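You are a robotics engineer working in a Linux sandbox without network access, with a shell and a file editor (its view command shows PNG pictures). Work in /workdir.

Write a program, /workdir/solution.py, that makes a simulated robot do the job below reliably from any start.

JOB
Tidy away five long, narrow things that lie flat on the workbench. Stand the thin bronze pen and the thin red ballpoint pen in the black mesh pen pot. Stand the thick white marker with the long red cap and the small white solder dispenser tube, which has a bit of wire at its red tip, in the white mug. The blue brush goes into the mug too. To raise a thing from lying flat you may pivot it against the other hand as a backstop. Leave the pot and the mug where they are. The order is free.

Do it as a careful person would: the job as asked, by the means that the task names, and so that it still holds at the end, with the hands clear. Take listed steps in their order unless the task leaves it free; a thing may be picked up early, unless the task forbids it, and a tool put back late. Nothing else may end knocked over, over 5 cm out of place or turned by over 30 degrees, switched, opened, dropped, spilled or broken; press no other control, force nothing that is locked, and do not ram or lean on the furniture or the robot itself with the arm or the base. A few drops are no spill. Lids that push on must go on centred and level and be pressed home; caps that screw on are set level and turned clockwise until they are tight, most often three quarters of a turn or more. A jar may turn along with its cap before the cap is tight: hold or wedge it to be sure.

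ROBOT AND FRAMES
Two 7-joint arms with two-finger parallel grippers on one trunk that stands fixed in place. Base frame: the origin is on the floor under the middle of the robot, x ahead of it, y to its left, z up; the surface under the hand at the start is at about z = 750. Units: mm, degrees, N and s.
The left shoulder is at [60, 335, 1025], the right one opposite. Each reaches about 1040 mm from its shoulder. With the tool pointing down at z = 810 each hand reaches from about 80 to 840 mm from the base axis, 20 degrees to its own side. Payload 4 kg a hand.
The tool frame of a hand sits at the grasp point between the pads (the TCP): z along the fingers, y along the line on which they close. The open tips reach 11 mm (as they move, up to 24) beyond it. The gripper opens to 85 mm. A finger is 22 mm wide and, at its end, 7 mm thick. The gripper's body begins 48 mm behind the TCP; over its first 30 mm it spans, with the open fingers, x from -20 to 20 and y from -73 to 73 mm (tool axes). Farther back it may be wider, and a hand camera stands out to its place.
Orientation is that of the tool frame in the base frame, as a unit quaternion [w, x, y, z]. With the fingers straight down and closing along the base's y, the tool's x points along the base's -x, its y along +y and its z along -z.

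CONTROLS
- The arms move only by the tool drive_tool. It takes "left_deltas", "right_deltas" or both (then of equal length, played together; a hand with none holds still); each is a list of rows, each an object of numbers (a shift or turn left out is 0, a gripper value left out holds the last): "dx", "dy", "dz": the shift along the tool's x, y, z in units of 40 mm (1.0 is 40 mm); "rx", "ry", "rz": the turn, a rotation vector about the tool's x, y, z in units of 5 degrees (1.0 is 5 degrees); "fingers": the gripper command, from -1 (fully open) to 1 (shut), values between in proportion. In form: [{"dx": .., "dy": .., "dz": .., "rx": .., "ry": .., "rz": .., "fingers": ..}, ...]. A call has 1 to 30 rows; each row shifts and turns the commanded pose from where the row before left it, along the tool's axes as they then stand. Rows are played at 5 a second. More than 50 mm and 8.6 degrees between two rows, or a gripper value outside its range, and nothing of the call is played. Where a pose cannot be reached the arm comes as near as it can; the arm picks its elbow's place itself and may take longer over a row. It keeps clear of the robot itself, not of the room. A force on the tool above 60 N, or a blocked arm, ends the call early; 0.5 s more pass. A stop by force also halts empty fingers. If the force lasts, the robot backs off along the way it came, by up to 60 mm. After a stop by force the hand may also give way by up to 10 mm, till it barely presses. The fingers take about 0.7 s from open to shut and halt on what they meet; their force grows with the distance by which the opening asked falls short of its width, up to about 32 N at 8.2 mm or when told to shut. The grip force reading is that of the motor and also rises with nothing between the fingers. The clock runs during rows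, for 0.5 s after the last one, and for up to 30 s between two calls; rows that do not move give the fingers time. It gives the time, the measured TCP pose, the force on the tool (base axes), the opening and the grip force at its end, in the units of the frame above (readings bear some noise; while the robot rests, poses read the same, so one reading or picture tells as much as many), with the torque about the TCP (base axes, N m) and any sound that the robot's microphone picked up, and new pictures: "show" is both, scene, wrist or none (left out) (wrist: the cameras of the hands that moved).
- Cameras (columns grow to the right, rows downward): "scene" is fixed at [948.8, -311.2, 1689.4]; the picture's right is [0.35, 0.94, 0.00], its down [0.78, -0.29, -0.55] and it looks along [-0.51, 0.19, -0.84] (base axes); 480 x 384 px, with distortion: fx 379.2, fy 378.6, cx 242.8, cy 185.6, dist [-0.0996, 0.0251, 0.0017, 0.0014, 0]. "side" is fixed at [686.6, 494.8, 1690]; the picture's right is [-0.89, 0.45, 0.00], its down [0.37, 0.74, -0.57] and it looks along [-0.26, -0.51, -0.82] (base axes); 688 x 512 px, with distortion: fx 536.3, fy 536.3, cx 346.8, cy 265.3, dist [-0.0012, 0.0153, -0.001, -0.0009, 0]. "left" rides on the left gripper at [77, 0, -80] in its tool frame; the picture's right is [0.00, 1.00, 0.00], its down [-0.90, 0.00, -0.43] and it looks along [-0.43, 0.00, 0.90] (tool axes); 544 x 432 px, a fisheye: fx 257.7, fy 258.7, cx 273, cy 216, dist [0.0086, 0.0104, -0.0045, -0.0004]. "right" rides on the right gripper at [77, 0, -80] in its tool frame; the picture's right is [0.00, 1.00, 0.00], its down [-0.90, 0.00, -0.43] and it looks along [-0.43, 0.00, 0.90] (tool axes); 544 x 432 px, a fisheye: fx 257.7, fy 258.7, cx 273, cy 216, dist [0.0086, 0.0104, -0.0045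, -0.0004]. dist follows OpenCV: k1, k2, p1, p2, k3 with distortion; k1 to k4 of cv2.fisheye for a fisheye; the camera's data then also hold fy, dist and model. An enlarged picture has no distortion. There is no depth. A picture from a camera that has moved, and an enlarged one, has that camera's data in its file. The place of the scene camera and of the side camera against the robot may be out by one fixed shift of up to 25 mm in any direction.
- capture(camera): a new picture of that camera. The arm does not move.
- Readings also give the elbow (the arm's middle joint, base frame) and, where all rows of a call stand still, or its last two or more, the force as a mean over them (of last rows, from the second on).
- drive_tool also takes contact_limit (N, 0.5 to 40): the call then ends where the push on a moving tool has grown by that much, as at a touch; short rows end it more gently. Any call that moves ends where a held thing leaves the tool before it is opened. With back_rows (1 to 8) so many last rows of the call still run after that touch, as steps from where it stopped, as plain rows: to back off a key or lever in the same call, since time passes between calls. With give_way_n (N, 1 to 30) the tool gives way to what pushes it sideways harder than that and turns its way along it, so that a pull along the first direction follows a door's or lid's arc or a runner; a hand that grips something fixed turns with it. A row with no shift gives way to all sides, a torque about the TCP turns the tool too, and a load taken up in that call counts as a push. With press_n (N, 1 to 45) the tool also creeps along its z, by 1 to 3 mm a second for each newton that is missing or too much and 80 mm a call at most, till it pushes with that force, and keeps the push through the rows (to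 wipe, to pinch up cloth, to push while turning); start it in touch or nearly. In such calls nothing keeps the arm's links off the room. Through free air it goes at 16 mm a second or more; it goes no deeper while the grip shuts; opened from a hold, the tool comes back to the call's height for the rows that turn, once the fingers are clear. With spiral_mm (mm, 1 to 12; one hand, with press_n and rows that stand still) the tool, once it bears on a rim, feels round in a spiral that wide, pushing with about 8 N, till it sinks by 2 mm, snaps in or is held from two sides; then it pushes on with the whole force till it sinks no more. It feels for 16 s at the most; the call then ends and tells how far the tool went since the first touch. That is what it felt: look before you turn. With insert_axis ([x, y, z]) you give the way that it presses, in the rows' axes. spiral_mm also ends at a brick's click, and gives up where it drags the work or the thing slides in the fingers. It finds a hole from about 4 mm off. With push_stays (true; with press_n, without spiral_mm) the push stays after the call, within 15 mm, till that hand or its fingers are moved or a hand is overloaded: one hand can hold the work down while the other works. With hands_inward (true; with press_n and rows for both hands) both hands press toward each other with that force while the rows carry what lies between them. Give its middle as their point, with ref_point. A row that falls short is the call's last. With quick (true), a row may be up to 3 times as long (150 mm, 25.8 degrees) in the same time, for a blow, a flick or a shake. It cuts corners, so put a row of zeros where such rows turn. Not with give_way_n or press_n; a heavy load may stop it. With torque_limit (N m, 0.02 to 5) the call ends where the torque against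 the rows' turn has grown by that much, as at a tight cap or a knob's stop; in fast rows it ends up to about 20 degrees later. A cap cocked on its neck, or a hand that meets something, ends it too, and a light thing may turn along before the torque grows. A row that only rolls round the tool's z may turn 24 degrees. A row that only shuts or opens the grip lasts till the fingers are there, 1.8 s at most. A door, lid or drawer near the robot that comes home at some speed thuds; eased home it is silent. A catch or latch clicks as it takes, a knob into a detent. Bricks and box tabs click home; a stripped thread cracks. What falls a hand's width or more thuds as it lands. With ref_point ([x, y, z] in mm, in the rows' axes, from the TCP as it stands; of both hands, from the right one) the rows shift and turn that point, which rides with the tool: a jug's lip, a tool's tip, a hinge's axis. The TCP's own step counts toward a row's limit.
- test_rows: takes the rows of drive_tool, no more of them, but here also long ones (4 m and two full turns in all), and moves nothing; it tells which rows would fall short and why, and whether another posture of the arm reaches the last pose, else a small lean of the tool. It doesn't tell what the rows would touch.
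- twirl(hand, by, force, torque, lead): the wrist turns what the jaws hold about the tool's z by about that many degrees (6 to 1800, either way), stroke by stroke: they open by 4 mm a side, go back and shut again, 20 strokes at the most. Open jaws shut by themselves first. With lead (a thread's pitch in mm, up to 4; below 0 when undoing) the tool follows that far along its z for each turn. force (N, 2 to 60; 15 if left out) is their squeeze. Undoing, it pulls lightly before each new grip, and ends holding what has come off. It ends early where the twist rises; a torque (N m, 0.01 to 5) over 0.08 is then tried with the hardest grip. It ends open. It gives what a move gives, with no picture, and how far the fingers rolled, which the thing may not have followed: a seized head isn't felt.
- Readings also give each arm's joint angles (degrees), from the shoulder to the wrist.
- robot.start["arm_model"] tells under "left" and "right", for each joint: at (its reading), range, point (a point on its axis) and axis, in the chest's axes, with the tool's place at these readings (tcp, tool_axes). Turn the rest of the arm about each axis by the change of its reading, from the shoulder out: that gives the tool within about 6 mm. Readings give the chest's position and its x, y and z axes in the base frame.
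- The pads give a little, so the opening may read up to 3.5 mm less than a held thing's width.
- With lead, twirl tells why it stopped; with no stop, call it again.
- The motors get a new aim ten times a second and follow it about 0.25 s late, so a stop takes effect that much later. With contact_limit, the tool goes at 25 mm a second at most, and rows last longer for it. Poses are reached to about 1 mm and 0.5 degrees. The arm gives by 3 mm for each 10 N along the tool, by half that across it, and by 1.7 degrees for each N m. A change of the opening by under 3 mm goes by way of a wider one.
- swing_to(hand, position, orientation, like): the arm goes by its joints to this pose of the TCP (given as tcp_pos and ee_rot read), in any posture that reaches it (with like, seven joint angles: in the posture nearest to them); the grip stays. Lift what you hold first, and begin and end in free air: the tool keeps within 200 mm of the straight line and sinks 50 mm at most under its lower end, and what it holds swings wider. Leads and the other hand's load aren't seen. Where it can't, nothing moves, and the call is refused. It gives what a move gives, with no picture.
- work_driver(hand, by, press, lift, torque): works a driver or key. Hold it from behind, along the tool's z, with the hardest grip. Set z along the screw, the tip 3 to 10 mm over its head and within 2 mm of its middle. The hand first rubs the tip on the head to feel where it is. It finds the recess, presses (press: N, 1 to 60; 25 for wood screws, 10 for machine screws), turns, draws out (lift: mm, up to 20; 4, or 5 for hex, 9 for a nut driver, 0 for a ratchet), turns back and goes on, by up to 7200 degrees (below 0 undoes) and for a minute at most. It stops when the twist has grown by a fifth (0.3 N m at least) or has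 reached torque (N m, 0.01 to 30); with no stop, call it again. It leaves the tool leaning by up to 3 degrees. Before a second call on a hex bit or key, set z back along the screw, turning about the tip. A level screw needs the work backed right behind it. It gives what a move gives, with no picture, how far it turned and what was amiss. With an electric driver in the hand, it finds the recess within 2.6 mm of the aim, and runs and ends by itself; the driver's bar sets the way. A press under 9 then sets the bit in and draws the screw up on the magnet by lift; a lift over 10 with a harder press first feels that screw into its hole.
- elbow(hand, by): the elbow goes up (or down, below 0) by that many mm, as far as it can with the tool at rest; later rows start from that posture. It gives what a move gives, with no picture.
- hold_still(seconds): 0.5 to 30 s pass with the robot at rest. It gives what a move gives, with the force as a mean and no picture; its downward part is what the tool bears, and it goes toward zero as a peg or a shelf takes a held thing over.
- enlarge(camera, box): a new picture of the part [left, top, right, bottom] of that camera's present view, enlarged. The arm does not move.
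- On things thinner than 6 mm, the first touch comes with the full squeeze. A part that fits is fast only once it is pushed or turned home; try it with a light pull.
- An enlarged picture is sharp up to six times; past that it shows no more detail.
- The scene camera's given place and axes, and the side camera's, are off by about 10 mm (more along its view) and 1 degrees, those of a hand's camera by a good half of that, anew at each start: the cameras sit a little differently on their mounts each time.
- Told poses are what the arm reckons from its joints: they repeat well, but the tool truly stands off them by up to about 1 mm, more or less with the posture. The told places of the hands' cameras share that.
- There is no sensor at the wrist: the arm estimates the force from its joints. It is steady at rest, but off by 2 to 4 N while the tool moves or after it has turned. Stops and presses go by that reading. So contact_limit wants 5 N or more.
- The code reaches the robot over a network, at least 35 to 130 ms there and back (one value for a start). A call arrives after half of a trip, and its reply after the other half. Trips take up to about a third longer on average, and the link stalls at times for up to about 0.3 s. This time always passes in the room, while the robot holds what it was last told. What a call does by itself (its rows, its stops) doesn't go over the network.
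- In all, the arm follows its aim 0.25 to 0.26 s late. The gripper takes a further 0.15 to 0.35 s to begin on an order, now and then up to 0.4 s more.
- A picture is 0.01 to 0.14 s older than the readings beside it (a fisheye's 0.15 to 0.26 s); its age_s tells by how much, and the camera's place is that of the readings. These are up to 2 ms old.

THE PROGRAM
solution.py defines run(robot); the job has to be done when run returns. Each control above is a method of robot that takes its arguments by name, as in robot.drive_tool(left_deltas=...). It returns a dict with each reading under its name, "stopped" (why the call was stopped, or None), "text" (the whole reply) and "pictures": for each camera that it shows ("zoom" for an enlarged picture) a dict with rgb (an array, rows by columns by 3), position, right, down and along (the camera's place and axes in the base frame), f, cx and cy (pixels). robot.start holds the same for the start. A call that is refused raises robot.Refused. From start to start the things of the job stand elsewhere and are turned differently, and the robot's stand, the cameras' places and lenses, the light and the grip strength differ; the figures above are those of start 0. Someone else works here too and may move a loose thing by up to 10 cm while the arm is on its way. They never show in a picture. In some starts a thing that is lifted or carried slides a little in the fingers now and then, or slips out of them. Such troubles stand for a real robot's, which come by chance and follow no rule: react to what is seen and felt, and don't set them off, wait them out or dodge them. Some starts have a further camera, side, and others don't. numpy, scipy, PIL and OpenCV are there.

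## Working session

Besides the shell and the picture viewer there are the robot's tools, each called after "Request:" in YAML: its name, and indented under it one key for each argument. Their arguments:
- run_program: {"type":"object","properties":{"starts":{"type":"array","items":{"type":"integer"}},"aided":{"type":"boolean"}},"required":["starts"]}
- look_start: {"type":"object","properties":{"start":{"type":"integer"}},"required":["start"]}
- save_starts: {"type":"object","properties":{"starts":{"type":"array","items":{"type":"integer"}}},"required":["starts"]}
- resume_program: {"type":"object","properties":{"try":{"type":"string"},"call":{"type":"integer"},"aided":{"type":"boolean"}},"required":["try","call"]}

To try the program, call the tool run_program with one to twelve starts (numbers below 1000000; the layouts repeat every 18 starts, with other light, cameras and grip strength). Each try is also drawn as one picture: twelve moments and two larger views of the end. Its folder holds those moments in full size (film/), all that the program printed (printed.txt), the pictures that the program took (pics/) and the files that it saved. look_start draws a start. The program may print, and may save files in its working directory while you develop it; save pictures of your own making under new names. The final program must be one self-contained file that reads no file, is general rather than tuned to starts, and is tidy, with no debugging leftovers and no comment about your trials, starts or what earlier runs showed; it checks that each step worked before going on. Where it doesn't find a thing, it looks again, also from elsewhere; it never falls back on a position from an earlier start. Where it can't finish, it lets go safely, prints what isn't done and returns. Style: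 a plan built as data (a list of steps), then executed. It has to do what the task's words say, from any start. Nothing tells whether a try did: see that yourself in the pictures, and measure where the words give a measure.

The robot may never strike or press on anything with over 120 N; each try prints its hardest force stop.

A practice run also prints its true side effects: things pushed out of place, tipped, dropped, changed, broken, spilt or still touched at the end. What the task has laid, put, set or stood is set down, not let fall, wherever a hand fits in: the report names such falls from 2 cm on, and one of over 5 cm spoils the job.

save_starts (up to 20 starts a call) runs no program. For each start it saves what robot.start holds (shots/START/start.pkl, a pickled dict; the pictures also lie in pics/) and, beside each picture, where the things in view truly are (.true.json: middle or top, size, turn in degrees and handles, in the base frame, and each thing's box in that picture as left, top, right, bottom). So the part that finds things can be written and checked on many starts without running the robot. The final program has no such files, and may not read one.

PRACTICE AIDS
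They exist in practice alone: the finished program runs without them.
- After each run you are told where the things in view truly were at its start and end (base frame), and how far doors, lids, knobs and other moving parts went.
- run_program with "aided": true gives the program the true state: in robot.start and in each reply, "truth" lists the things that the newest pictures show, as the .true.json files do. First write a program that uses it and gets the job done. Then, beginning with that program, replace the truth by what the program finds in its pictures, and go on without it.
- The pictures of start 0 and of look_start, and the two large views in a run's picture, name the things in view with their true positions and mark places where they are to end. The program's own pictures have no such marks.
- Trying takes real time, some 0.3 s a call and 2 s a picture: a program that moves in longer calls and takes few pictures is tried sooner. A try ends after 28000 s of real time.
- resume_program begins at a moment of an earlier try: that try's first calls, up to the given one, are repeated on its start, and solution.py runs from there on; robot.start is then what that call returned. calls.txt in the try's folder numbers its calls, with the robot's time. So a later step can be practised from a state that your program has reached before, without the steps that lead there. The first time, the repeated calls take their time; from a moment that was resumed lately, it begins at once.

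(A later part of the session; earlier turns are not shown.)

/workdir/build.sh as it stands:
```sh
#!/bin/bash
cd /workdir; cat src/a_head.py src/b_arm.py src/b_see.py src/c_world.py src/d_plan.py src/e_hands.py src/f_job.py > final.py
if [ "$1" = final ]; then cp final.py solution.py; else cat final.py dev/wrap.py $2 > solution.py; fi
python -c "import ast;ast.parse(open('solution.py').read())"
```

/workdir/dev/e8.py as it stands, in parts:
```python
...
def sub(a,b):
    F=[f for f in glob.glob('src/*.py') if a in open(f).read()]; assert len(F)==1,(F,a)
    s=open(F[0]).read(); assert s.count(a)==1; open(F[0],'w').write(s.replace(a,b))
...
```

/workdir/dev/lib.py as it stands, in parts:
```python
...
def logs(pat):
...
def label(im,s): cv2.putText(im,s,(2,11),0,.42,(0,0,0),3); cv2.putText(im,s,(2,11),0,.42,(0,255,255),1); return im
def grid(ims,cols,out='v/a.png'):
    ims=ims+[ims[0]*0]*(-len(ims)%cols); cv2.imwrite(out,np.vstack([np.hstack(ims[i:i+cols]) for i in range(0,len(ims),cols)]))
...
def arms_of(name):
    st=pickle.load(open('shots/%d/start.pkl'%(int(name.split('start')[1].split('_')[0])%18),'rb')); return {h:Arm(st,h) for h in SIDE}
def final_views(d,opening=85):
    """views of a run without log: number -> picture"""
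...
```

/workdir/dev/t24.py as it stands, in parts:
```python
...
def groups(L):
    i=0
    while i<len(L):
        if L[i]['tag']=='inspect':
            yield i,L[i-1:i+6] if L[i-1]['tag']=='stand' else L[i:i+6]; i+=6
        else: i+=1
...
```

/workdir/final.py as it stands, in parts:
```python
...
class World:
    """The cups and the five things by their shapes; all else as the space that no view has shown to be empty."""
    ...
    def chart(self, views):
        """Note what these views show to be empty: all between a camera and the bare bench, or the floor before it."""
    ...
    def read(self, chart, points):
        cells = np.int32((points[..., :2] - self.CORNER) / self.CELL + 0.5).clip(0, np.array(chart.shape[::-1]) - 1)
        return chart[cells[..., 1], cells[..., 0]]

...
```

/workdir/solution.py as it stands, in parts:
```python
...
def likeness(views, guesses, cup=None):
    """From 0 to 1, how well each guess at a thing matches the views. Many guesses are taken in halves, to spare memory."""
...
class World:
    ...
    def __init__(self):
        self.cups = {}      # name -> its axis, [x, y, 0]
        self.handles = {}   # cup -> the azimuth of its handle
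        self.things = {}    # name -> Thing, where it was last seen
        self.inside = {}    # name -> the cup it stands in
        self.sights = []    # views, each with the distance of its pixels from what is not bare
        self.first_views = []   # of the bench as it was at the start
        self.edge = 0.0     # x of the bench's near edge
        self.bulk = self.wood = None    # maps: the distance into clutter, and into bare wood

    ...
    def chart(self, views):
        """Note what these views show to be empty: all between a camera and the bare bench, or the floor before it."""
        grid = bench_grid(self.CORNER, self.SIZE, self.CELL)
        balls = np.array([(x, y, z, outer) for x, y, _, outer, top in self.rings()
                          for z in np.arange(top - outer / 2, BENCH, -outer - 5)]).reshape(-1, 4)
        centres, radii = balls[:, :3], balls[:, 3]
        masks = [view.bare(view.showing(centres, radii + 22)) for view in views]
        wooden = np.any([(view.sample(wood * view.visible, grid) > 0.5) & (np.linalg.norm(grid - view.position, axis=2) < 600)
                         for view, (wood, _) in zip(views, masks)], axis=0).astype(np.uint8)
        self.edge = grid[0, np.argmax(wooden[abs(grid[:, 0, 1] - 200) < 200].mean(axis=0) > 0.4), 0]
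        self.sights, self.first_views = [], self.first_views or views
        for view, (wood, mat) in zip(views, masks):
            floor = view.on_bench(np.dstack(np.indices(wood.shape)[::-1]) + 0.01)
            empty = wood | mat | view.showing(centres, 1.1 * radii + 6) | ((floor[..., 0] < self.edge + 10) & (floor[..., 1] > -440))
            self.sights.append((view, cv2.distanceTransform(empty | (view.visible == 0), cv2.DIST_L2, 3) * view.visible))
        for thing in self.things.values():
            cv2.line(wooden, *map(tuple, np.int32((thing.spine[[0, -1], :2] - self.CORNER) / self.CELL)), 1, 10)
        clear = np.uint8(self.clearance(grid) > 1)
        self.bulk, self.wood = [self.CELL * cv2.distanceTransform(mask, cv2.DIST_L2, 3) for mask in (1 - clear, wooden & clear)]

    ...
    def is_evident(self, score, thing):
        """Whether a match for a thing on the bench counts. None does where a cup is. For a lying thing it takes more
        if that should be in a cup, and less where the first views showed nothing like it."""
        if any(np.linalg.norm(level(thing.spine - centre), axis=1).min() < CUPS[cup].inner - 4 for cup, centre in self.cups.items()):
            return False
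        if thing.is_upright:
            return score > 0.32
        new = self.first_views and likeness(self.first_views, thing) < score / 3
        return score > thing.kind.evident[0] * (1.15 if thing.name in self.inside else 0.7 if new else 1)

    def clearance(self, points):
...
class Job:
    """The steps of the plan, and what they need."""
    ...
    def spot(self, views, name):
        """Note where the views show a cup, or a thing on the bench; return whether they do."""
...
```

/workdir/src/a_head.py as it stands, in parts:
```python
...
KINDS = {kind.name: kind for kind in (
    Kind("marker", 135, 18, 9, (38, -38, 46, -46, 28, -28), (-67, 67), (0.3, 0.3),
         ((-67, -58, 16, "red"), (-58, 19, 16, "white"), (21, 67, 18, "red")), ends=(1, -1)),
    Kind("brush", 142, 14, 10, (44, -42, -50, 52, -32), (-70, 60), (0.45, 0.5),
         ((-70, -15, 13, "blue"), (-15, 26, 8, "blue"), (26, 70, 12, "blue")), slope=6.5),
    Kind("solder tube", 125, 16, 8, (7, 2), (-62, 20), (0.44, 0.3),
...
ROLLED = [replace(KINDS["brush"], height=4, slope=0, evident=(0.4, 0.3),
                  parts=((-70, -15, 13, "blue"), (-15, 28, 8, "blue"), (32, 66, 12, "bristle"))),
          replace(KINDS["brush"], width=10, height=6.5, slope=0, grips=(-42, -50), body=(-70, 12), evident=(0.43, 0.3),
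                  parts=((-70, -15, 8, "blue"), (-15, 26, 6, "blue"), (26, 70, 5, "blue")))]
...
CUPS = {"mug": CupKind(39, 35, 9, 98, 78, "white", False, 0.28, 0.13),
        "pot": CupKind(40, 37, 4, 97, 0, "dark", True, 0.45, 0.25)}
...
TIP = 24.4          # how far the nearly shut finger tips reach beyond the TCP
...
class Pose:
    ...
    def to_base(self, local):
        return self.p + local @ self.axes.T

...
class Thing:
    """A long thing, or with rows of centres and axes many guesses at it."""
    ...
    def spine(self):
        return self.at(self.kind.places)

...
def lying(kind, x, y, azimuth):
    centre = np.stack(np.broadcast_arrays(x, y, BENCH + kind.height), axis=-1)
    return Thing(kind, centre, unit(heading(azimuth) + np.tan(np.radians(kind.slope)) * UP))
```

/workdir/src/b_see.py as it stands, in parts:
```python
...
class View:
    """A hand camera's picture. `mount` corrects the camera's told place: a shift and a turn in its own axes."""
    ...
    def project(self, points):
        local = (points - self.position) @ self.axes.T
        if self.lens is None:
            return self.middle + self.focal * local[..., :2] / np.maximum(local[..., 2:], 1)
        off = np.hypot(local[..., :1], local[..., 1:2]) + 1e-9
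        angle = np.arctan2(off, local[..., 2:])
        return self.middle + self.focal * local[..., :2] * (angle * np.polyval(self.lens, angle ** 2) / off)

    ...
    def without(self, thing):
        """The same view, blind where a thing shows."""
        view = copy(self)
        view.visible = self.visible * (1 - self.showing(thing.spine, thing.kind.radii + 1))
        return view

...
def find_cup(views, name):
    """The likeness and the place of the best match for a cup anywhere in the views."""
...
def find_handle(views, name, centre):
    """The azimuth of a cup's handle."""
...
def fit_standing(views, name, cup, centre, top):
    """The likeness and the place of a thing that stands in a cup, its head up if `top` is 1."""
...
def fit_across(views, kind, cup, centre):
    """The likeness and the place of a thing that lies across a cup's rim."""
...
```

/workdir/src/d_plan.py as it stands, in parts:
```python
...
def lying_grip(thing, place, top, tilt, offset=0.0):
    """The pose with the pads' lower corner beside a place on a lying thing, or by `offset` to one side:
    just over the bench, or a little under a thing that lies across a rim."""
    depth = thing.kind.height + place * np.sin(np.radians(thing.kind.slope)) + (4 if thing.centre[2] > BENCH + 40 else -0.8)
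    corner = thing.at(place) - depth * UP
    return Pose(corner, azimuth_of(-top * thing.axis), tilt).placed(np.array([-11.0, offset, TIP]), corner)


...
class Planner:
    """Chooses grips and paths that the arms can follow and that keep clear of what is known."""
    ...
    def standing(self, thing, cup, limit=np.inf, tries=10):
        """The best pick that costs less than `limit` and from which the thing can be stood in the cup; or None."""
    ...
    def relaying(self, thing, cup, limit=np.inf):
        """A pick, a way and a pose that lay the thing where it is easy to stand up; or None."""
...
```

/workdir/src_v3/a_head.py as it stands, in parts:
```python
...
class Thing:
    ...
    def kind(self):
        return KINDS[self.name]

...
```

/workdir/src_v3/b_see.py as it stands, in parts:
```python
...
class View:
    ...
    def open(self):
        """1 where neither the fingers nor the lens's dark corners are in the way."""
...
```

```bash
cd /workdir; cat > dev/t78.py <<'E'
exec(open('dev/lib.py').read())
P=final_views('runs/025_start167'); ML,MR=pickle.load(open('v/m167.pkl','rb'))
def V(n,op=85): return View(dict(P[n],opening=op),ML if P[n]['cam']=='left' else MR)
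w=World(); tour=[V(n) for n in (351,354,359,362,368,371,374)]
for c in CUPS: w.cups[c]=find_cup(tour,c)[1]; w.handles[c]=find_handle(tour,c,w.cups[c])
views=[V(n) for n in (402,403,406,407,411,412)]; c=w.cups['mug']
s,b=max((fit_across(views,k,'mug',c) for k in [KINDS['brush']]+ROLLED),key=itemgetter(0)); print(s,b.centre)
views=[v.without(b) for v in views]
for n in ('marker','solder tube'):
    s,t=fit_standing(views,n,'mug',c,1); print(n,s,t.centre); w.things[n]=t; w.inside[n]='mug'; views=[v.without(t) for v in views]
w.chart(tour); w.things['brush']=b
pl=Planner(arms_of('start167'),w); t0=time.time()
p=pl.standing(b,'mug'); print(p and (p.hold.hand,p.hold.place,p.pose,p.cost),time.time()-t0)
r=pl.relaying(b,'mug',p.cost-10 if p else np.inf); print(r and (r[0].hold.hand,r[0].hold.place,r[0].pose,r[0].cost,r[1:]),time.time()-t0)
t=lying(KINDS['brush'],400.,0.,30.); print(lying_grip(t,44,1,52).to_base(np.array([-11,0,TIP])))
E
export OMP_NUM_THREADS=1; timeout 400 python dev/t78.py
```

```text
0.8641910237406342 [ 452.  -119.9  855.9]
marker 0.4850852424351418 [ 458.3 -121.6  817.6]
solder tube 0.3518850170616434 [ 495.3 -123.8  820.2]
('left', -50, Pose(p=array([ 397.5, -129.7,  872. ]), azimuth=10.234588399999998, tilt=36), np.float64(60.76541384518243)) 0.8378579616546631
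('right', np.float64(-50.25), Pose(p=array([ 391.8, -130.7,  870.2]), azimuth=-169.76541160000002, tilt=0), np.float64(7.3125), ([Pose(p=array([ 391.8, -130.7,  975.2]), azimuth=-169.76541160000002, tilt=0), Pose(p=array([383.4, 132. , 975.2]), azimuth=-244.9413529, tilt=0.0), Pose(p=array([440. , 211.2, 880.2]), azimuth=-270.0, tilt=0)], Pose(p=array([440. , 211.2, 775.2]), azimuth=-270.0, tilt=0))) 2.185883045196533
[437.9  21.9 750.8]
```

Request:
run_program:
  starts: [5,7,10,4,9]
  aided: true

```text
start 5: the program ran to its end; ended at 908 s after 418 calls; force stops 0; side effects: none; picture: runs/028_start5/film.png
truly, at the start (base frame, mm): bronze pen middle [713.0, -430.0, 755.0], turned -43.0 degrees; pen pot middle [512.0, 45.0, 799.0], turned 70.0 degrees; pen middle [381.0, 18.0, 755.0], turned -33.0 degrees; antistatic brush middle [533.0, 269.0, 756.0], turned -4.0 degrees; mug middle [488.0, -119.0, 799.0], turned -1.0 degrees; marker pen middle [387.0, 300.0, 759.0], turned -79.0 degrees; solder wire dispenser middle [498.0, 140.0, 758.0], turned -90.0 degrees; leather desk pad middle [524.0, -138.0, 751.0], turned -179.0 degrees; red test probe middle [431.0, -280.0, 756.0], turned -87.0 degrees; blue hook-up wire middle [513.0, -284.0, 782.0]; black test probe middle [460.0, -267.0, 756.0], turned -85.0 degrees; red hook-up wire middle [518.0, -286.0, 784.0]; black hook-up wire middle [520.0, -287.0, 781.0]
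truly, at the end (base frame, mm): bronze pen middle [713.0, -430.0, 755.0], turned -43.0 degrees; pen pot middle [566.0, 38.0, 799.0], turned 69.0 degrees; pen middle [381.0, 18.0, 755.0], turned -33.0 degrees; antistatic brush middle [473.0, -110.0, 828.0], turned -13.0 degrees; mug middle [488.0, -119.0, 799.0], turned -1.0 degrees; marker pen middle [495.0, -118.0, 827.0], turned -23.0 degrees; solder wire dispenser middle [453.0, -133.0, 819.0], turned 157.0 degrees; leather desk pad middle [525.0, -138.0, 751.0], turned -179.0 degrees; black test probe middle [460.0, -267.0, 756.0], turned -85.0 degrees; red test probe middle [431.0, -280.0, 756.0], turned -87.0 degrees; blue hook-up wire middle [513.0, -284.0, 782.0]; red hook-up wire middle [518.0, -286.0, 784.0]; debug adapter middle [566.0, -213.0, 766.0], turned -180.0 degrees; black hook-up wire middle [520.0, -287.0, 781.0]; orange hook-up wire middle [525.0, -288.0, 778.0]; ribbon cable middle [564.0, -237.0, 766.0], turned to 0.0 degrees (shut 0.0, open 80.0)
truly, parts that move: needle point one turns from 0 (shut) to -6 (open) degrees: 0.2 at the start, 0.2 to 0.2 on the way, 0.2 at the end; ribbon cable turns from 0 (shut) to 80 (open) degrees: 0.1 at the start, 0.1 to 0.2 on the way, 0.2 at the end; needle post one turns from 0 (shut) to 9 (open) degrees: 0 at the start, 0 to 0 on the way, 0 at the end; ribbon cable turns from 0 (shut) to 80 (open) degrees: -0.1 at the start, -0.1 to -0.1 on the way, -0.1 at the end; ribbon cable turns from 0 (shut) to 80 (open) degrees: -0.2 at the start, -0.2 to -0.2 on the way, -0.2 at the end; ribbon cable turns from 0 (shut) to 80 (open) degrees: -0 at the start, -0 to -0 on the way, -0 at the end; ribbon cable turns from 0 (shut) to 80 (open) degrees: -0 at the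 start, -0 to -0 on the way, 0 at the end; ribbon cable turns from 0 (shut) to 80 (open) degrees: 0 at the start, 0 to 0 on the way, 0 at the end

start 7: the program ran to its end; ended at 614 s after 290 calls; force stops 0; side effects: none; picture: runs/028_start7/film.png
truly, at the start (base frame, mm): bronze pen middle [663.0, -430.0, 755.0], turned -43.0 degrees; pen pot middle [390.0, 59.0, 799.0], turned 36.0 degrees; pen middle [300.0, 106.0, 755.0], turned -98.0 degrees; antistatic brush middle [535.0, 468.0, 756.0], turned 77.0 degrees; mug middle [450.0, -79.0, 799.0], turned -174.0 degrees; marker pen middle [350.0, 282.0, 759.0], turned -136.0 degrees; solder wire dispenser middle [448.0, 140.0, 758.0], turned -90.0 degrees; leather desk pad middle [474.0, -138.0, 751.0], turned -179.0 degrees; debug adapter middle [516.0, -213.0, 766.0], turned 180.0 degrees; red hook-up wire middle [468.0, -286.0, 784.0]; blue hook-up wire middle [463.0, -284.0, 782.0]; black hook-up wire middle [470.0, -287.0, 781.0]; ribbon cable middle [514.0, -237.0, 766.0], turned to -0.0 degrees (shut 0.0, open 80.0); orange hook-up wire middle [475.0, -288.0, 778.0]; ribbon cable middle [514.0, -254.0, 768.0], turned to 0.0 degrees (shut 0.0, open 80.0); teal hook-up wire middle [478.0, -289.0, 775.0]
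truly, at the end (base frame, mm): bronze pen middle [663.0, -430.0, 755.0], turned -43.0 degrees; pen pot middle [390.0, 59.0, 799.0], turned 36.0 degrees; pen middle [300.0, 106.0, 755.0], turned -98.0 degrees; antistatic brush middle [448.0, -60.0, 848.0], turned -1.0 degrees; mug middle [450.0, -79.0, 799.0], turned -174.0 degrees; marker pen middle [477.0, -94.0, 826.0], turned -123.0 degrees; solder wire dispenser middle [466.0, -79.0, 821.0], turned 170.0 degrees; leather desk pad middle [474.0, -138.0, 751.0], turned -179.0 degrees; black test probe middle [410.0, -267.0, 756.0], turned -85.0 degrees; debug adapter middle [516.0, -213.0, 766.0], turned -180.0 degrees; blue hook-up wire middle [463.0, -284.0, 782.0]; red hook-up wire middle [468.0, -286.0, 784.0]; red test probe middle [381.0, -280.0, 756.0], turned -87.0 degrees; black hook-up wire middle [470.0, -287.0, 781.0]; ribbon cable middle [514.0, -237.0, 766.0], turned to 0.0 degrees (shut 0.0, open 80.0); orange hook-up wire middle [475.0, -288.0, 778.0]
truly, parts that move: ribbon cable turns from 0 (shut) to 80 (open) degrees: -0 at the start, -0 to -0 on the way, 0 at the end; ribbon cable turns from 0 (shut) to 80 (open) degrees: 0 at the start, 0 to 0 on the way, 0 at the end; ribbon cable turns from 0 (shut) to 80 (open) degrees: -0 at the start, -0 to -0 on the way, 0 at the end; ribbon cable turns from 0 (shut) to 80 (open) degrees: -0.2 at the start, -0.2 to -0.2 on the way, -0.2 at the end; ribbon cable turns from 0 (shut) to 80 (open) degrees: 0.1 at the start, 0.1 to 0.2 on the way, 0.2 at the end; ribbon cable turns from 0 (shut) to 80 (open) degrees: -0.1 at the start, -0.1 to -0.1 on the way, -0.1 at the end; ribbon cable turns from 0 (shut) to 80 (open) degrees: -0 at the start, -0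 to -0 on the way, -0 at the end; ribbon cable turns from 0 (shut) to 80 (open) degrees: 0 at the start, 0 to 0 on the way, -0 at the end

start 10: the program ran to its end; ended at 1014 s after 497 calls; force stops 0; side effects: none; picture: runs/028_start10/film.png
truly, at the start (base frame, mm): bronze pen middle [763.0, -430.0, 755.0], turned -43.0 degrees; pen pot middle [559.0, 53.0, 799.0], turned -43.0 degrees; pen middle [425.0, 60.0, 755.0], turned -90.0 degrees; antistatic brush middle [617.0, 469.0, 756.0], turned 113.0 degrees; mug middle [516.0, -136.0, 799.0], turned -65.0 degrees; marker pen middle [420.0, 326.0, 759.0], turned 93.0 degrees; solder wire dispenser middle [548.0, 140.0, 758.0], turned -90.0 degrees; leather desk pad middle [574.0, -138.0, 751.0], turned -179.0 degrees; blue hook-up wire middle [563.0, -284.0, 782.0]; red hook-up wire middle [568.0, -286.0, 784.0]; black test probe middle [510.0, -267.0, 756.0], turned -85.0 degrees; black hook-up wire middle [570.0, -287.0, 781.0]; red test probe middle [481.0, -280.0, 756.0], turned -87.0 degrees; orange hook-up wire middle [575.0, -288.0, 778.0]; debug adapter middle [616.0, -213.0, 766.0], turned 180.0 degrees; teal hook-up wire middle [578.0, -289.0, 775.0]
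truly, at the end (base frame, mm): bronze pen middle [763.0, -430.0, 755.0], turned -43.0 degrees; pen pot middle [559.0, 53.0, 799.0], turned -43.0 degrees; pen middle [425.0, 60.0, 755.0], turned -90.0 degrees; antistatic brush middle [538.0, -127.0, 826.0], turned -37.0 degrees; mug middle [515.0, -136.0, 799.0], turned -65.0 degrees; marker pen middle [499.0, -102.0, 826.0], turned -123.0 degrees; solder wire dispenser middle [494.0, -138.0, 819.0], turned 174.0 degrees; leather desk pad middle [574.0, -138.0, 751.0], turned -179.0 degrees; black test probe middle [510.0, -267.0, 756.0], turned -85.0 degrees; red test probe middle [481.0, -280.0, 756.0], turned -87.0 degrees; blue hook-up wire middle [564.0, -284.0, 782.0]; red hook-up wire middle [568.0, -286.0, 784.0]; black hook-up wire middle [571.0, -287.0, 781.0]; debug adapter middle [616.0, -213.0, 766.0], turned -180.0 degrees; orange hook-up wire middle [576.0, -288.0, 778.0]; ribbon cable middle [614.0, -237.0, 766.0], turned to 0.1 degrees (shut 0.0, open 80.0)
truly, parts that move: needle post one turns from 0 (shut) to 9 (open) degrees: 0 at the start, -0.1 to 1.4 on the way, 1.4 at the end; needle post two turns from 0 (shut) to 25 (open) degrees: 0 at the start, 0 to 0.3 on the way, 0.3 at the end; needle post three turns from 0 (shut) to 25 (open) degrees: 0 at the start, -0.1 to 0 on the way, -0.1 at the end; probe needle four slides from 0 (shut) to 12 (open) mm: 0 at the start, 0 to 0 on the way, 0 at the end; ribbon cable turns from 0 (shut) to 80 (open) degrees: -0 at the start, -0 to 0.1 on the way, 0.1 at the end; ribbon cable turns from 0 (shut) to 80 (open) degrees: 0 at the start, 0 to 0.1 on the way, 0.1 at the end; needle post seven turns from 0 (shut) to 25 (open) degrees: 0 at the start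, 0 to 0 on the way, -0 at the end; needle post six turns from 0 (shut) to 25 (open) degrees: 0 at the start, 0 to 0 on the way, -0 at the end

start 4: the program ran to its end; ended at 634 s after 306 calls; force stops 0; side effects: none; picture: runs/028_start4/film.png
truly, at the start (base frame, mm): bronze pen middle [663.0, -430.0, 755.0], turned -43.0 degrees; pen pot middle [526.0, 33.0, 799.0], turned 6.0 degrees; pen middle [286.0, 2.0, 755.0], turned 88.0 degrees; antistatic brush middle [463.0, 351.0, 756.0], turned 148.0 degrees; mug middle [392.0, -104.0, 799.0], turned -77.0 degrees; marker pen middle [339.0, 167.0, 759.0], turned 97.0 degrees; solder wire dispenser middle [448.0, 140.0, 758.0], turned -90.0 degrees; leather desk pad middle [474.0, -138.0, 751.0], turned -179.0 degrees; red hook-up wire middle [468.0, -286.0, 784.0]; blue hook-up wire middle [463.0, -284.0, 782.0]; debug adapter middle [516.0, -213.0, 766.0], turned 180.0 degrees; black hook-up wire middle [470.0, -287.0, 781.0]; ribbon cable middle [514.0, -237.0, 766.0], turned to -0.0 degrees (shut 0.0, open 80.0); orange hook-up wire middle [475.0, -288.0, 778.0]; ribbon cable middle [514.0, -254.0, 768.0], turned to 0.0 degrees (shut 0.0, open 80.0); teal hook-up wire middle [478.0, -289.0, 775.0]
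truly, at the end (base frame, mm): bronze pen middle [542.0, 13.0, 818.0], turned -133.0 degrees; pen pot middle [526.0, 33.0, 799.0], turned 6.0 degrees; pen middle [527.0, 39.0, 814.0], turned 59.0 degrees; antistatic brush middle [463.0, 351.0, 756.0], turned 148.0 degrees; mug middle [392.0, -104.0, 799.0], turned -77.0 degrees; marker pen middle [339.0, 167.0, 759.0], turned 97.0 degrees; solder wire dispenser middle [448.0, 140.0, 758.0], turned -90.0 degrees; pen bolt middle [544.0, 13.0, 872.0], slid to 0.0 (shut 0.0, open 7.0); usb stick middle [639.0, 9.0, 754.0], turned -110.0 degrees; cartridge fuse middle [595.0, 50.0, 753.0], turned -11.0 degrees; leather desk pad middle [474.0, -138.0, 751.0], turned -179.0 degrees; debug adapter middle [516.0, -213.0, 766.0], turned 180.0 degrees; cartridge fuse middle [595.0, 100.0, 753.0], turned -11.0 degrees; rechargeable battery middle [700.0, 45.0, 760.0], turned 90.0 degrees; ribbon cable middle [514.0, -237.0, 766.0], turned to -0.0 degrees (shut 0.0, open 80.0); small usb plug middle [621.0, -227.0, 760.0], turned -73.0 degrees
truly, parts that move: ribbon cable turns from 0 (shut) to 80 (open) degrees: -0 at the start, -0 to -0 on the way, -0 at the end; ribbon cable turns from 0 (shut) to 80 (open) degrees: 0 at the start, 0 to 0 on the way, 0 at the end; ribbon cable turns from 0 (shut) to 80 (open) degrees: -0 at the start, -0.2 to -0 on the way, -0 at the end; ribbon cable turns from 0 (shut) to 80 (open) degrees: -0.2 at the start, -0.2 to -0.2 on the way, -0.2 at the end; ribbon cable turns from 0 (shut) to 80 (open) degrees: 0.1 at the start, 0.1 to 0.1 on the way, 0.1 at the end; ribbon cable turns from 0 (shut) to 80 (open) degrees: -0.1 at the start, -0.1 to -0.1 on the way, -0.1 at the end; ribbon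 cable turns from 0 (shut) to 80 (open) degrees: -0 at the start, -0 to -0 on the way, -0 at the end; ribbon cable turns from 0 (shut) to 80 (open) degrees: 0 at the start, 0 to 0 on the way, 0 at the end

start 9: the program ran to its end; ended at 824 s after 388 calls; force stops 0; side effects: none; picture: runs/028_start9/film.png
truly, at the start (base frame, mm): bronze pen middle [714.0, -480.0, 755.0], turned -43.0 degrees; pen pot middle [712.0, -118.0, 799.0], turned -96.0 degrees; pen middle [387.0, -39.0, 755.0], turned -8.0 degrees; antistatic brush middle [568.0, 366.0, 756.0], turned 37.0 degrees; mug middle [493.0, -175.0, 799.0], turned 175.0 degrees; marker pen middle [440.0, 194.0, 759.0], turned 73.0 degrees; solder wire dispenser middle [498.0, 90.0, 758.0], turned -90.0 degrees; probe needle seven middle [418.0, -541.0, 789.0], slid to -0.0 (shut 0.0, open 12.0); probe needle six middle [433.0, -545.0, 790.0], slid to -0.0 (shut 0.0, open 12.0); probe needle five middle [442.0, -544.0, 789.0], slid to -0.0 (shut 0.0, open 12.0); needle post seven middle [431.0, -504.0, 787.0], turned to 0.0 degrees (shut 0.0, open 25.0); needle post six middle [445.0, -505.0, 787.0], turned to 0.0 degrees (shut 0.0, open 25.0); probe needle three middle [470.0, -556.0, 790.0], slid to 0.0 (shut 0.0, open 4.0); test lead clip middle [486.0, -564.0, 797.0], turned 176.0 degrees; needle post five middle [459.0, -505.0, 787.0], turned to 0.0 degrees (shut 0.0, open 25.0); probe needle four middle [472.0, -504.0, 789.0], slid to 0.0 (shut 0.0, open 12.0)
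truly, at the end (base frame, mm): bronze pen middle [718.0, -120.0, 810.0], turned 69.0 degrees; pen pot middle [712.0, -118.0, 799.0], turned -96.0 degrees; pen middle [708.0, -138.0, 819.0], turned -88.0 degrees; antistatic brush middle [568.0, 366.0, 756.0], turned 37.0 degrees; mug middle [493.0, -175.0, 799.0], turned 175.0 degrees; marker pen middle [440.0, 194.0, 759.0], turned 73.0 degrees; solder wire dispenser middle [498.0, 90.0, 758.0], turned -90.0 degrees; pen bolt middle [741.0, -146.0, 850.0], slid to 0.0 (shut 0.0, open 7.0); debug adapter middle [566.0, -262.0, 766.0], turned -180.0 degrees; ribbon cable middle [564.0, -287.0, 766.0], turned to -0.0 degrees (shut 0.0, open 80.0); small usb plug middle [671.0, -277.0, 760.0], turned -73.0 degrees; leather desk pad middle [525.0, -188.0, 751.0], turned -179.0 degrees; ribbon cable middle [564.0, -304.0, 768.0], turned to 0.0 degrees (shut 0.0, open 80.0); ribbon cable middle [572.0, -326.0, 772.0], turned to 0.0 degrees (shut 0.0, open 80.0); ribbon cable middle [597.0, -342.0, 773.0], turned to -0.0 degrees (shut 0.0, open 80.0); ribbon cable middle [671.0, -347.0, 781.0], turned to -0.2 degrees (shut 0.0, open 80.0)
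truly, parts that move: probe needle seven slides from 0 (shut) to 12 (open) mm: -0 at the start, -0 to -0 on the way, -0 at the end; probe needle six slides from 0 (shut) to 12 (open) mm: -0 at the start, -0 to -0 on the way, -0 at the end; probe needle five slides from 0 (shut) to 12 (open) mm: -0 at the start, -0 to -0 on the way, -0 at the end; needle post seven turns from 0 (shut) to 25 (open) degrees: 0 at the start, 0 to 0 on the way, 0 at the end; needle post six turns from 0 (shut) to 25 (open) degrees: 0 at the start, 0 to 0 on the way, 0 at the end; probe needle three slides from 0 (shut) to 4 (open) mm: 0 at the start, 0 to 0 on the way, 0 at the end; needle post five turns from 0 (shut) to 25 (open) degrees: 0 at the start, 0 to 0 on the way, 0 at the end; probe needle four slides from 0 (shut) to 12 (open) mm: 0 at the start, 0 to 0 on the way, 0 at the end
```

```bash
cd /workdir; ./build.sh final; for s in 5 7 10 4 9; do echo "== $s"; grep -e TAKE -e TEST -e across -e Trying -e 'LAY' -e 'Done' -e 'Not ' -e broke -e Error -e STOP -e '  in ' -e 'left [0-9]' -e SOUND runs/028_start$s/printed.txt | cut -c1-130; done
```

```text
== 5
[48] call 27 TAKE solder tube left place -39 top -1 tilt 14 az 0 cost 6
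Trying again: the pot is not where it was
[134] call 64 TAKE solder tube left place -13 top 1 tilt 0 az 179 cost 0
[194] LAY [490.  126.  775.2] 270
[200] call 83 TAKE solder tube left place 7 top 1 tilt 52 az -90 cost 0
      in solder tube 0.52 lean 21 [ 1.4 -1.9 -0.6]
[261] call 121 TAKE marker left place 38 top 1 tilt 52 az 101 cost 0
[330] TESTRIM marker [ 454.9 -109.8  858. ] 136
Trying again: test
   across marker h9 0.87 slope 1 [ 0.5 -0.5 -2.2]
      in solder tube 0.49 lean 16 [ 2.1 -0.4  1. ]
[484] call 221 TAKE marker right place 46 top 1 tilt 52 az -45 cost 9
      in marker 0.40 lean 4 [-1.5  2.5  0.4]
      in solder tube 0.45 lean 17 [-2.4 -2.6  0.9]
[558] call 262 TAKE brush left place 3 top 1 tilt 0 az 177 cost 0
[616] LAY [540.  283.  775.2] 90
[621] call 285 TAKE brush left place 44 top 1 tilt 44 az 90 cost 3
[670] TESTRIM brush [ 460.1 -104.8  859. ] 116
Trying again: test
   across brush h10 0.83 slope -1 [ 0.1 -0.7  6. ]
   across brush h4 0.44 slope -3 [-1.3  1.9  5. ]
   across brush h6.5 0.63 slope -0 [-0.6  0.3  5.9]
      in marker 0.35 lean 3 [-0.7  0.4  1.4]
      in solder tube 0.42 lean 25 [ 0.9  2.9 -2.1]
[835] call 379 TAKE brush left place 44 top 1 tilt 52 az -66 cost 19
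      in marker 0.34 lean 10 [-0.8 -0.  -0.5]
      in brush 0.52 lean 11 [-4.4  2.8  1.8]
      in solder tube 0.46 lean 17 [-0.2 -0.6  0.8]
Done: the marker stands in the mug.
Done: the brush stands in the mug.
Done: the solder tube stands in the mug.
Not done: the red pen is not put away.
Not done: the bronze pen is not put away.
== 7
[50] call 28 TAKE solder tube left place 7 top 1 tilt 44 az 180 cost 4
      in solder tube 0.40 lean 16 [-3.7  6.  -1. ]
[142] call 67 TAKE marker left place -38 top -1 tilt 52 az -136 cost 3
[189] TESTRIM marker [484.8 -71.9 858. ] -106
Trying again: test
   across marker h9 0.82 slope -0 [-0.5  1.6 -3.1]
      in solder tube 0.48 lean 25 [ 4.4  2.7 -4.2]
[326] call 149 TAKE marker left place -46 top -1 tilt 52 az -106 cost 21
      in marker 0.46 lean 4 [-2.6 -0.6  1.4]
      in solder tube 0.46 lean 0 [ 2.8 -4.4  1.5]
[404] call 199 TAKE brush left place -42 top -1 tilt 52 az 76 cost 3
[453] TESTRIM brush [452.2 -62.4 859. ] 3
Trying again: test
   across brush h10 0.81 slope 14 [-0.7 -0.5  1.9]
   across brush h4 0.42 slope 7 [ 3.9 -0.9  1.4]
   across brush h6.5 0.53 slope 7 [-0.3 -1.2  5.4]
      in marker 0.45 lean 4 [-5.4  3.   1.3]
      in solder tube 0.35 lean 11 [-2.6  5.1  0.3]
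The step ('stand', 'brush', 'mug') broke off: there is no way to get at the brush
Done: the marker stands in the mug.
Not done: the brush is not put away.
Done: the solder tube stands in the mug.
Not done: the red pen is not put away.
Not done: the bronze pen is not put away.
== 10
[47] call 27 TAKE solder tube left place -29 top -1 tilt 28 az 0 cost 7
[98] LAY [488.  230.7 777.5] -90
[102] call 44 TAKE solder tube left place 2 top 1 tilt 44 az 90 cost 8
      in solder tube 0.55 lean 20 [-3.5 -2.2  0.6]
[186] call 97 TAKE marker left place 38 top 1 tilt 52 az -87 cost 0
[229] TESTRIM marker [ 496.  -117.9  858. ] 112
Trying again: test
   across marker h9 0.88 slope -2 [-2.5 -3.4 -3.7]
      in solder tube 0.35 lean 25 [-4.   0.6 -1.3]
[365] call 181 TAKE marker right place 73 top 1 tilt 0 az -68 cost 16
[416] LAY [488.  138.  775.2] 90
[423] call 203 TAKE marker left place -38 top -1 tilt 52 az -90 cost 3
      in marker 0.37 lean 1 [-3.3  1.3  0.5]
      in solder tube 0.49 lean 18 [-2.9 -3.2  1.5]
[488] call 244 TAKE brush left place 44 top 1 tilt 52 az -67 cost 0
[535] TESTRIM brush [ 524.7 -105.2  859. ] 81
Trying again: test
[576] call 291 TAKE brush right place 44 top 1 tilt 52 az -93 cost 100
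Trying again: the brush is not where it was
[675] call 338 TAKE brush right place -42 top -1 tilt 52 az 85 cost 103
Trying again: the right hand did not get there: stopped in row 8 (right hand): the force on the tool changed by as much as was ask
[760] call 375 TAKE brush right place -42 top -1 tilt 44 az 86 cost 106
Trying again: the right hand did not get there: stopped in row 8 (right hand): the force on the tool changed by as much as was ask
   across brush h10 0.85 slope -1 [-0.9  0.1  5.2]
   across brush h4 0.44 slope 5 [-0.6  1.2  5.9]
   across brush h6.5 0.65 slope 0 [1.7 3.7 5.6]
      in marker 0.38 lean 17 [ -3.4 -18.5  -1.4]
      in solder tube 0.40 lean 12 [-2.3 -2.7  3.2]
[926] call 447 TAKE brush left place 44 top 1 tilt 52 az -99 cost 12
      in marker 0.37 lean 5 [-4.2  1.   1.2]
      in brush 0.64 lean 16 [-7.2  0.6  2.2]
      in solder tube 0.46 lean 24 [ 0.5 -0.1 -1.9]
Done: the marker stands in the mug.
Done: the brush stands in the mug.
Done: the solder tube stands in the mug.
Not done: the red pen is not put away.
Not done: the bronze pen is not put away.
== 4
[48] call 27 TAKE red pen left place 27 top 1 tilt 36 az -92 cost 28
[110] TESTRIM red pen [546.2  37.4 853. ] 45
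Trying again: test
   across red pen h5 0.91 slope -2 [ 0.2  1.9 -0.3]
[248] call 107 TAKE red pen left place 44 top 1 tilt 52 az -135 cost 9
      in red pen 0.67 lean 19 [-1.5  0.1  1. ]
[314] call 152 TAKE bronze pen right place 8 top 1 tilt 0 az 47 cost 3
[356] LAY [ 692.  -422.   775.2] 90
[361] call 171 TAKE bronze pen right place -32 top -1 tilt 44 az -90 cost 9
[404] TESTRIM bronze pen [523.1  11.2 853. ] 43
Trying again: test
   across bronze pen h5 0.46 slope -1 [ 0.8  1.2 -7.2]
      in red pen 0.62 lean 21 [-1.5 -0.5  0.1]
[555] call 259 TAKE bronze pen right place -40 top -1 tilt 52 az 44 cost 26
      in red pen 0.59 lean 34 [-1.4 -0.5 -0.4]
      in bronze pen 0.59 lean 10 [0.2 1.1 1. ]
Not done: the marker is not put away.
Not done: the brush is not put away.
Not done: the solder tube is not put away.
Done: the red pen stands in the pot.
Done: the bronze pen stands in the pot.
== 9
[59] call 30 TAKE red pen right place 36 top 1 tilt 52 az 171 cost 0
NO TEST red pen
   STOP [159] call 64 rows 7 row 7 (right hand): the held thing left the tool; the commanded pose i F [-0.5, 0.4, 1.7] [1.2, -0.1,
Trying again: the right hand did not get there: stopped in row 7 (right hand): the held thing left the tool; the commanded pose is
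[207] call 92 TAKE red pen right place 36 top 1 tilt 44 az 164 cost 3
   STOP [284] call 120 rows 7 row 7 (right hand): the held thing left the tool; the commanded pose i F [-0.3, -0.4, 0.7] [-0.8, -2
Trying again: the right hand did not get there: stopped in row 7 (right hand): the held thing left the tool; the commanded pose is
[329] call 147 TAKE red pen right place 36 top 1 tilt 44 az 158 cost 3
Trying again: the red pen is not in the fingers
[453] call 203 TAKE red pen right place 36 top 1 tilt 36 az 165 cost 22
      in red pen 0.62 lean 20 [-0.8  1.   1.6]
[565] call 254 TAKE bronze pen right place -19 top 1 tilt 0 az 47 cost 11
[600] LAY [461.2   3.8 775.2] -45
[611] call 272 TAKE bronze pen right place -32 top -1 tilt 52 az 135 cost 5
Trying again: the bronze pen is not in the fingers
[707] call 329 TAKE bronze pen right place 32 top 1 tilt 52 az 136 cost 1
   left 4.8 True
      in red pen 0.52 lean 19 [-0.  -0.5  3.3]
      in bronze pen 0.65 lean 29 [-0.2 -1.4  2.1]
Not done: the marker is not put away.
Not done: the brush is not put away.
Not done: the solder tube is not put away.
Done: the red pen stands in the pot.
Done: the bronze pen stands in the pot.
```

```bash
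cd /workdir; sed -n '/TESTRIM brush/,/call 447/p' runs/028_start10/printed.txt | grep -v -e upright -e 'find mug' -e 'find pot' -e 'find red' -e 'find bronze'| cut -c1-150; cat > dev/t79.py <<'E'
exec(open('dev/lib.py').read())
name,L=next(logs('runs/028_start10'))
C=[e for e in L if e['tag']=='confirm' and e['name']=='brush' and 290<e['call']<440]
ims=[]
for e in C[:4]:
    im=e['pic']['rgb'][...,::-1].copy(); t=Thing(KINDS['brush'],*e['things']['brush'])
    for p in e['view'].project(t.spine[[0,10,20]]): cv2.circle(im,tuple(np.int32(p)),4,(0,255,0),1)
    ims.append(label(im,str(e['call'])))
grid(ims,4)
E
export OMP_NUM_THREADS=1; python dev/t79.py
```

```text
[535] TESTRIM brush [ 524.7 -105.2  859. ] 81
Trying again: test
   find brush 0.46 h10 [ 590.3 -405.6] 87 [  63.3 -301.6  -85. ]
[576] call 291 TAKE brush right place 44 top 1 tilt 52 az -93 cost 100
   come_over mug 0.00 [0. 0.] [-0.5 -1.5]
   confirm_cup mug 0.67 [0.5 1.2] [-0.  -0.2]
   confirm 0.62 by 5.6 [  64.6 -306.7  -85. ]
   confirm 0.49 by 0.7 [  65.  -306.1  -85. ]
Trying again: the brush is not where it was
   find brush 0.47 h10 [ 590.2 -406.6] 85 [  63.2 -302.6  -85. ]
[675] call 338 TAKE brush right place -42 top -1 tilt 52 az 85 cost 103
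   confirm 0.63 by 3.7 [  64.8 -302.4  -85. ]
Trying again: the right hand did not get there: stopped in row 8 (right hand): the force on the tool changed by as much as was asked; the commanded po
   find brush 0.48 h10 [ 590.4 -403.3] 86 [  63.4 -299.3  -85. ]
[760] call 375 TAKE brush right place -42 top -1 tilt 44 az 86 cost 106
   confirm 0.62 by 3.9 [  66.4 -301.2  -85. ]
Trying again: the right hand did not get there: stopped in row 8 (right hand): the force on the tool changed by as much as was asked; the commanded po
   find brush 0.44 h10 [ 590.2 -404.4] 86 [  63.2 -300.4  -85. ]
   find brush 0.30 h4 [ 590.7 -384.1] 88 [  63.7 -280.1  -91. ]
   find brush 0.43 h6.5 [ 590.3 -418.3] 84 [  63.3 -314.3  -88.5]
   find brush 0.37 h10 [ 467.1 -408.5] 87 [ -59.9 -304.5  -85. ]
   find brush 0.23 h4 [ 590.9 -383.5] 87 [  63.9 -279.5  -91. ]
   find brush 0.36 h6.5 [ 467.  -408.8] 85 [ -60.  -304.8  -88.5]
   inspect mug 0.65 [ 0.8 -1.2] [ 0.3 -2.4]
   across brush h10 0.85 slope -1 [-0.9  0.1  5.2]
   across brush h4 0.44 slope 5 [-0.6  1.2  5.9]
   across brush h6.5 0.65 slope 0 [1.7 3.7 5.6]
      in marker 0.38 lean 17 [ -3.4 -18.5  -1.4]
      in solder tube 0.40 lean 12 [-2.3 -2.7  3.2]
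[926] call 447 TAKE brush left place 44 top 1 tilt 52 az -99 cost 12
```

View /workdir/v/a.png

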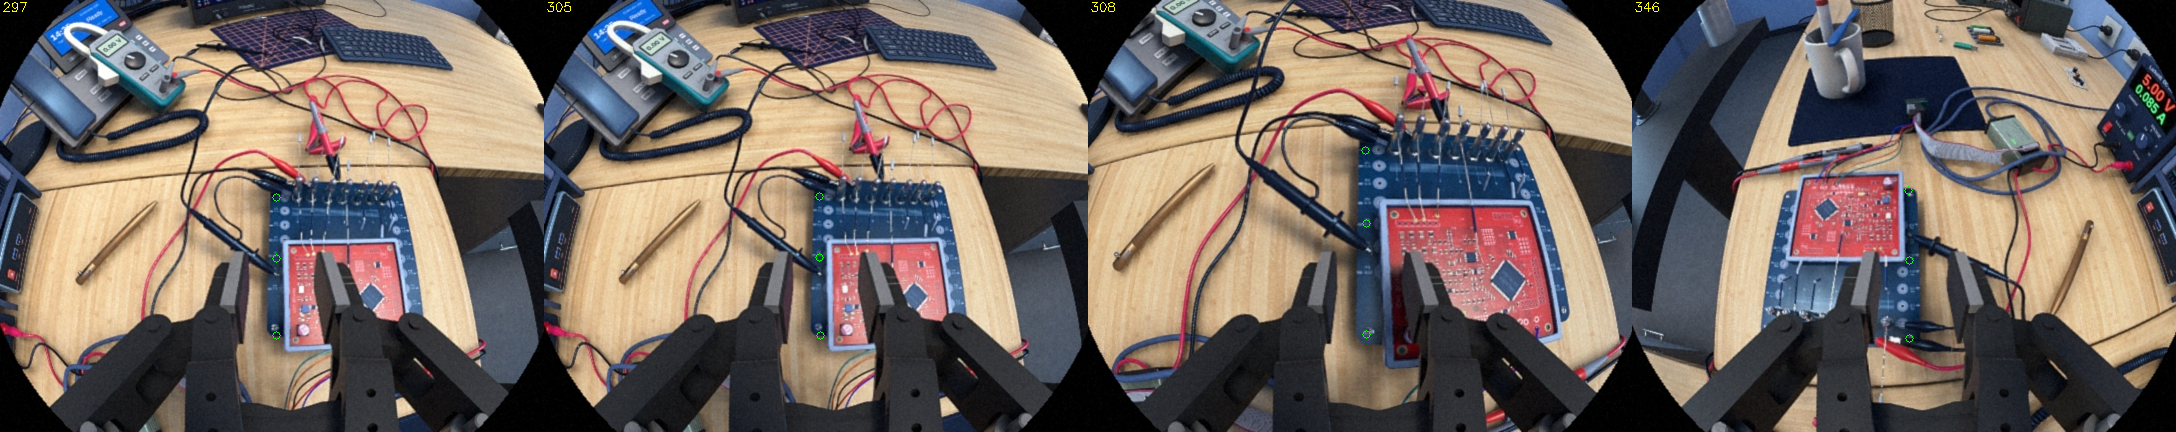

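```bash
cd /workdir; cat > dev/e9.py <<'E'
import sys,glob
def sub(a,b):
    F=[f for f in glob.glob('src/*.py') if a in open(f).read()]; assert len(F)==1,(F,a)
    s=open(F[0]).read(); assert s.count(a)==1; open(F[0],'w').write(s.replace(a,b))
sub('''        self.first_views = []   # of the bench as it was at the start
''','''        self.first_views = []   # of the bench as it was at the start
        self.first_things = {}  # name -> Thing, where those views showed it
''')
sub('''        self.sights, self.first_views = [], self.first_views or views
''','''        if not self.first_views:
            self.first_views, self.first_things = views, dict(self.things)
        self.sights = []
''')
sub('''        """Whether a match for a thing on the bench counts. None does where a cup is. For a lying thing it takes more
        if that should be in a cup, and less where the first views showed nothing like it."""''',
'''        """Whether a match for a thing on the bench counts. None does where a cup is. For a lying thing it takes more
        at a look-alike that was there all along, or if it should be in a cup; less where there was nothing like it."""''')
sub('''        new = self.first_views and likeness(self.first_views, thing) < score / 3
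        return score > thing.kind.evident[0] * (1.15 if thing.name in self.inside else 0.7 if new else 1)
''','''        before = likeness(self.first_views, thing) if self.first_views else score
        look_alike = before > 0.6 * score and np.linalg.norm(self.first_things.get(thing.name, thing).centre - thing.centre) > 120
        demand = 1.35 if look_alike else 1.15 if thing.name in self.inside else 0.7 if before < score / 3 else 1
        return score > demand * thing.kind.evident[0]
''')
E
python dev/e9.py; cat > dev/t80.py <<'E'
exec(open('dev/lib.py').read())
for pat in sys.argv[1:]:
  name,L=next(logs(pat)); groups=[]; i=0
  while i<len(L):
    if L[i]['tag']!='tour': i+=1; continue
    j=i
    while j<len(L) and L[j]['tag']=='tour': j+=1
    groups.append(L[i:j]); i=j
  J=Job.__new__(Job); J.world=World(); J.unseen=set()
  for g in groups:
    V=[e['view'] for e in g[:7]]; w=J.world
    w.inside=dict(g[0]['inside']); w.things={k:Thing(KINDS[k],*v) for k,v in g[0]['things'].items() if k in w.inside}
    names=list(CUPS)+[n for n in KINDS if n not in w.inside]; miss=[n for n in names if not J.spot(V,n)]; w.chart(V)
    T={t['name']:t for e in g for t in e['truth']}; NM={"solder tube":"solder wire dispenser","marker":"marker pen","brush":"antistatic brush","red pen":"pen","bronze pen":"bronze pen"}
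    print(name,g[0]['call'],'missing',[(m,T[NM[m]]['centre'][2]) for m in miss],{n:round(float(np.linalg.norm(t.centre-T[NM[n]]['centre']))) for n,t in w.things.items() if n not in w.inside},flush=True)
E
export OMP_NUM_THREADS=1; timeout 500 python dev/t80.py runs/028_start10 runs/028_start9 & timeout 500 python dev/t80.py runs/026_start167 runs/020_start129 runs/019_start131; wait; ./build.sh final; python -m pyflakes solution.py; diff solution_v7.py solution.py | grep -c '^[<>]'; md5sum solution.py
```

```text
026_start167 5 missing [] {'marker': 2, 'brush': 5, 'solder tube': 2, 'red pen': 2, 'bronze pen': 3}
028_start10 5 missing [] {'marker': 3, 'brush': 5, 'solder tube': 1, 'red pen': 2, 'bronze pen': 2}
028_start10 123 missing [('marker', 856.0)] {'brush': 6, 'red pen': 2, 'bronze pen': 2}
026_start167 182 missing [] {'brush': 6, 'red pen': 2, 'bronze pen': 4}
028_start10 268 missing [('brush', 845.0)] {'red pen': 2, 'bronze pen': 3}
026_start167 229 missing [] {'brush': 6, 'red pen': 2, 'bronze pen': 4}
028_start10 316 missing [('brush', 845.0)] {'red pen': 2, 'bronze pen': 3}
026_start167 274 missing [] {'brush': 6, 'red pen': 2, 'bronze pen': 4}
028_start10 353 missing [('brush', 845.0)] {'red pen': 2, 'bronze pen': 2}
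020_start129 5 missing [] {'marker': 2, 'brush': 4, 'solder tube': 1, 'red pen': 2, 'bronze pen': 5}
028_start10 390 missing [('brush', 845.0)] {'red pen': 2, 'bronze pen': 1}
020_start129 43 missing [] {'marker': 2, 'brush': 5, 'solder tube': 1, 'red pen': 2, 'bronze pen': 5}
028_start9 8 missing [] {'marker': 1, 'brush': 4, 'solder tube': 1, 'red pen': 2, 'bronze pen': 4}
020_start129 176 missing [] {'brush': 8, 'red pen': 2, 'bronze pen': 4}
020_start129 263 missing [] {'red pen': 2, 'bronze pen': 4}
028_start9 70 missing [] {'marker': 1, 'brush': 6, 'solder tube': 1, 'red pen': 3, 'bronze pen': 4}
020_start129 371 missing [] {'bronze pen': 6}
028_start9 125 missing [] {'marker': 1, 'brush': 4, 'solder tube': 1, 'red pen': 2, 'bronze pen': 4}
019_start131 5 missing [] {'marker': 2, 'brush': 5, 'solder tube': 1, 'red pen': 2, 'bronze pen': 2}
019_start131 66 missing [] {'marker': 2, 'brush': 5, 'solder tube': 1, 'red pen': 2, 'bronze pen': 1}
028_start9 180 missing [] {'marker': 1, 'brush': 4, 'solder tube': 1, 'red pen': 2, 'bronze pen': 3}
019_start131 223 missing [] {'brush': 12, 'red pen': 4, 'bronze pen': 1}
028_start9 307 missing [] {'marker': 2, 'brush': 4, 'solder tube': 1, 'bronze pen': 4}
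63
20dcb0f1a6da467e45e1971e2bdb820f  solution.py
python3.13: No module named pyflakes
```

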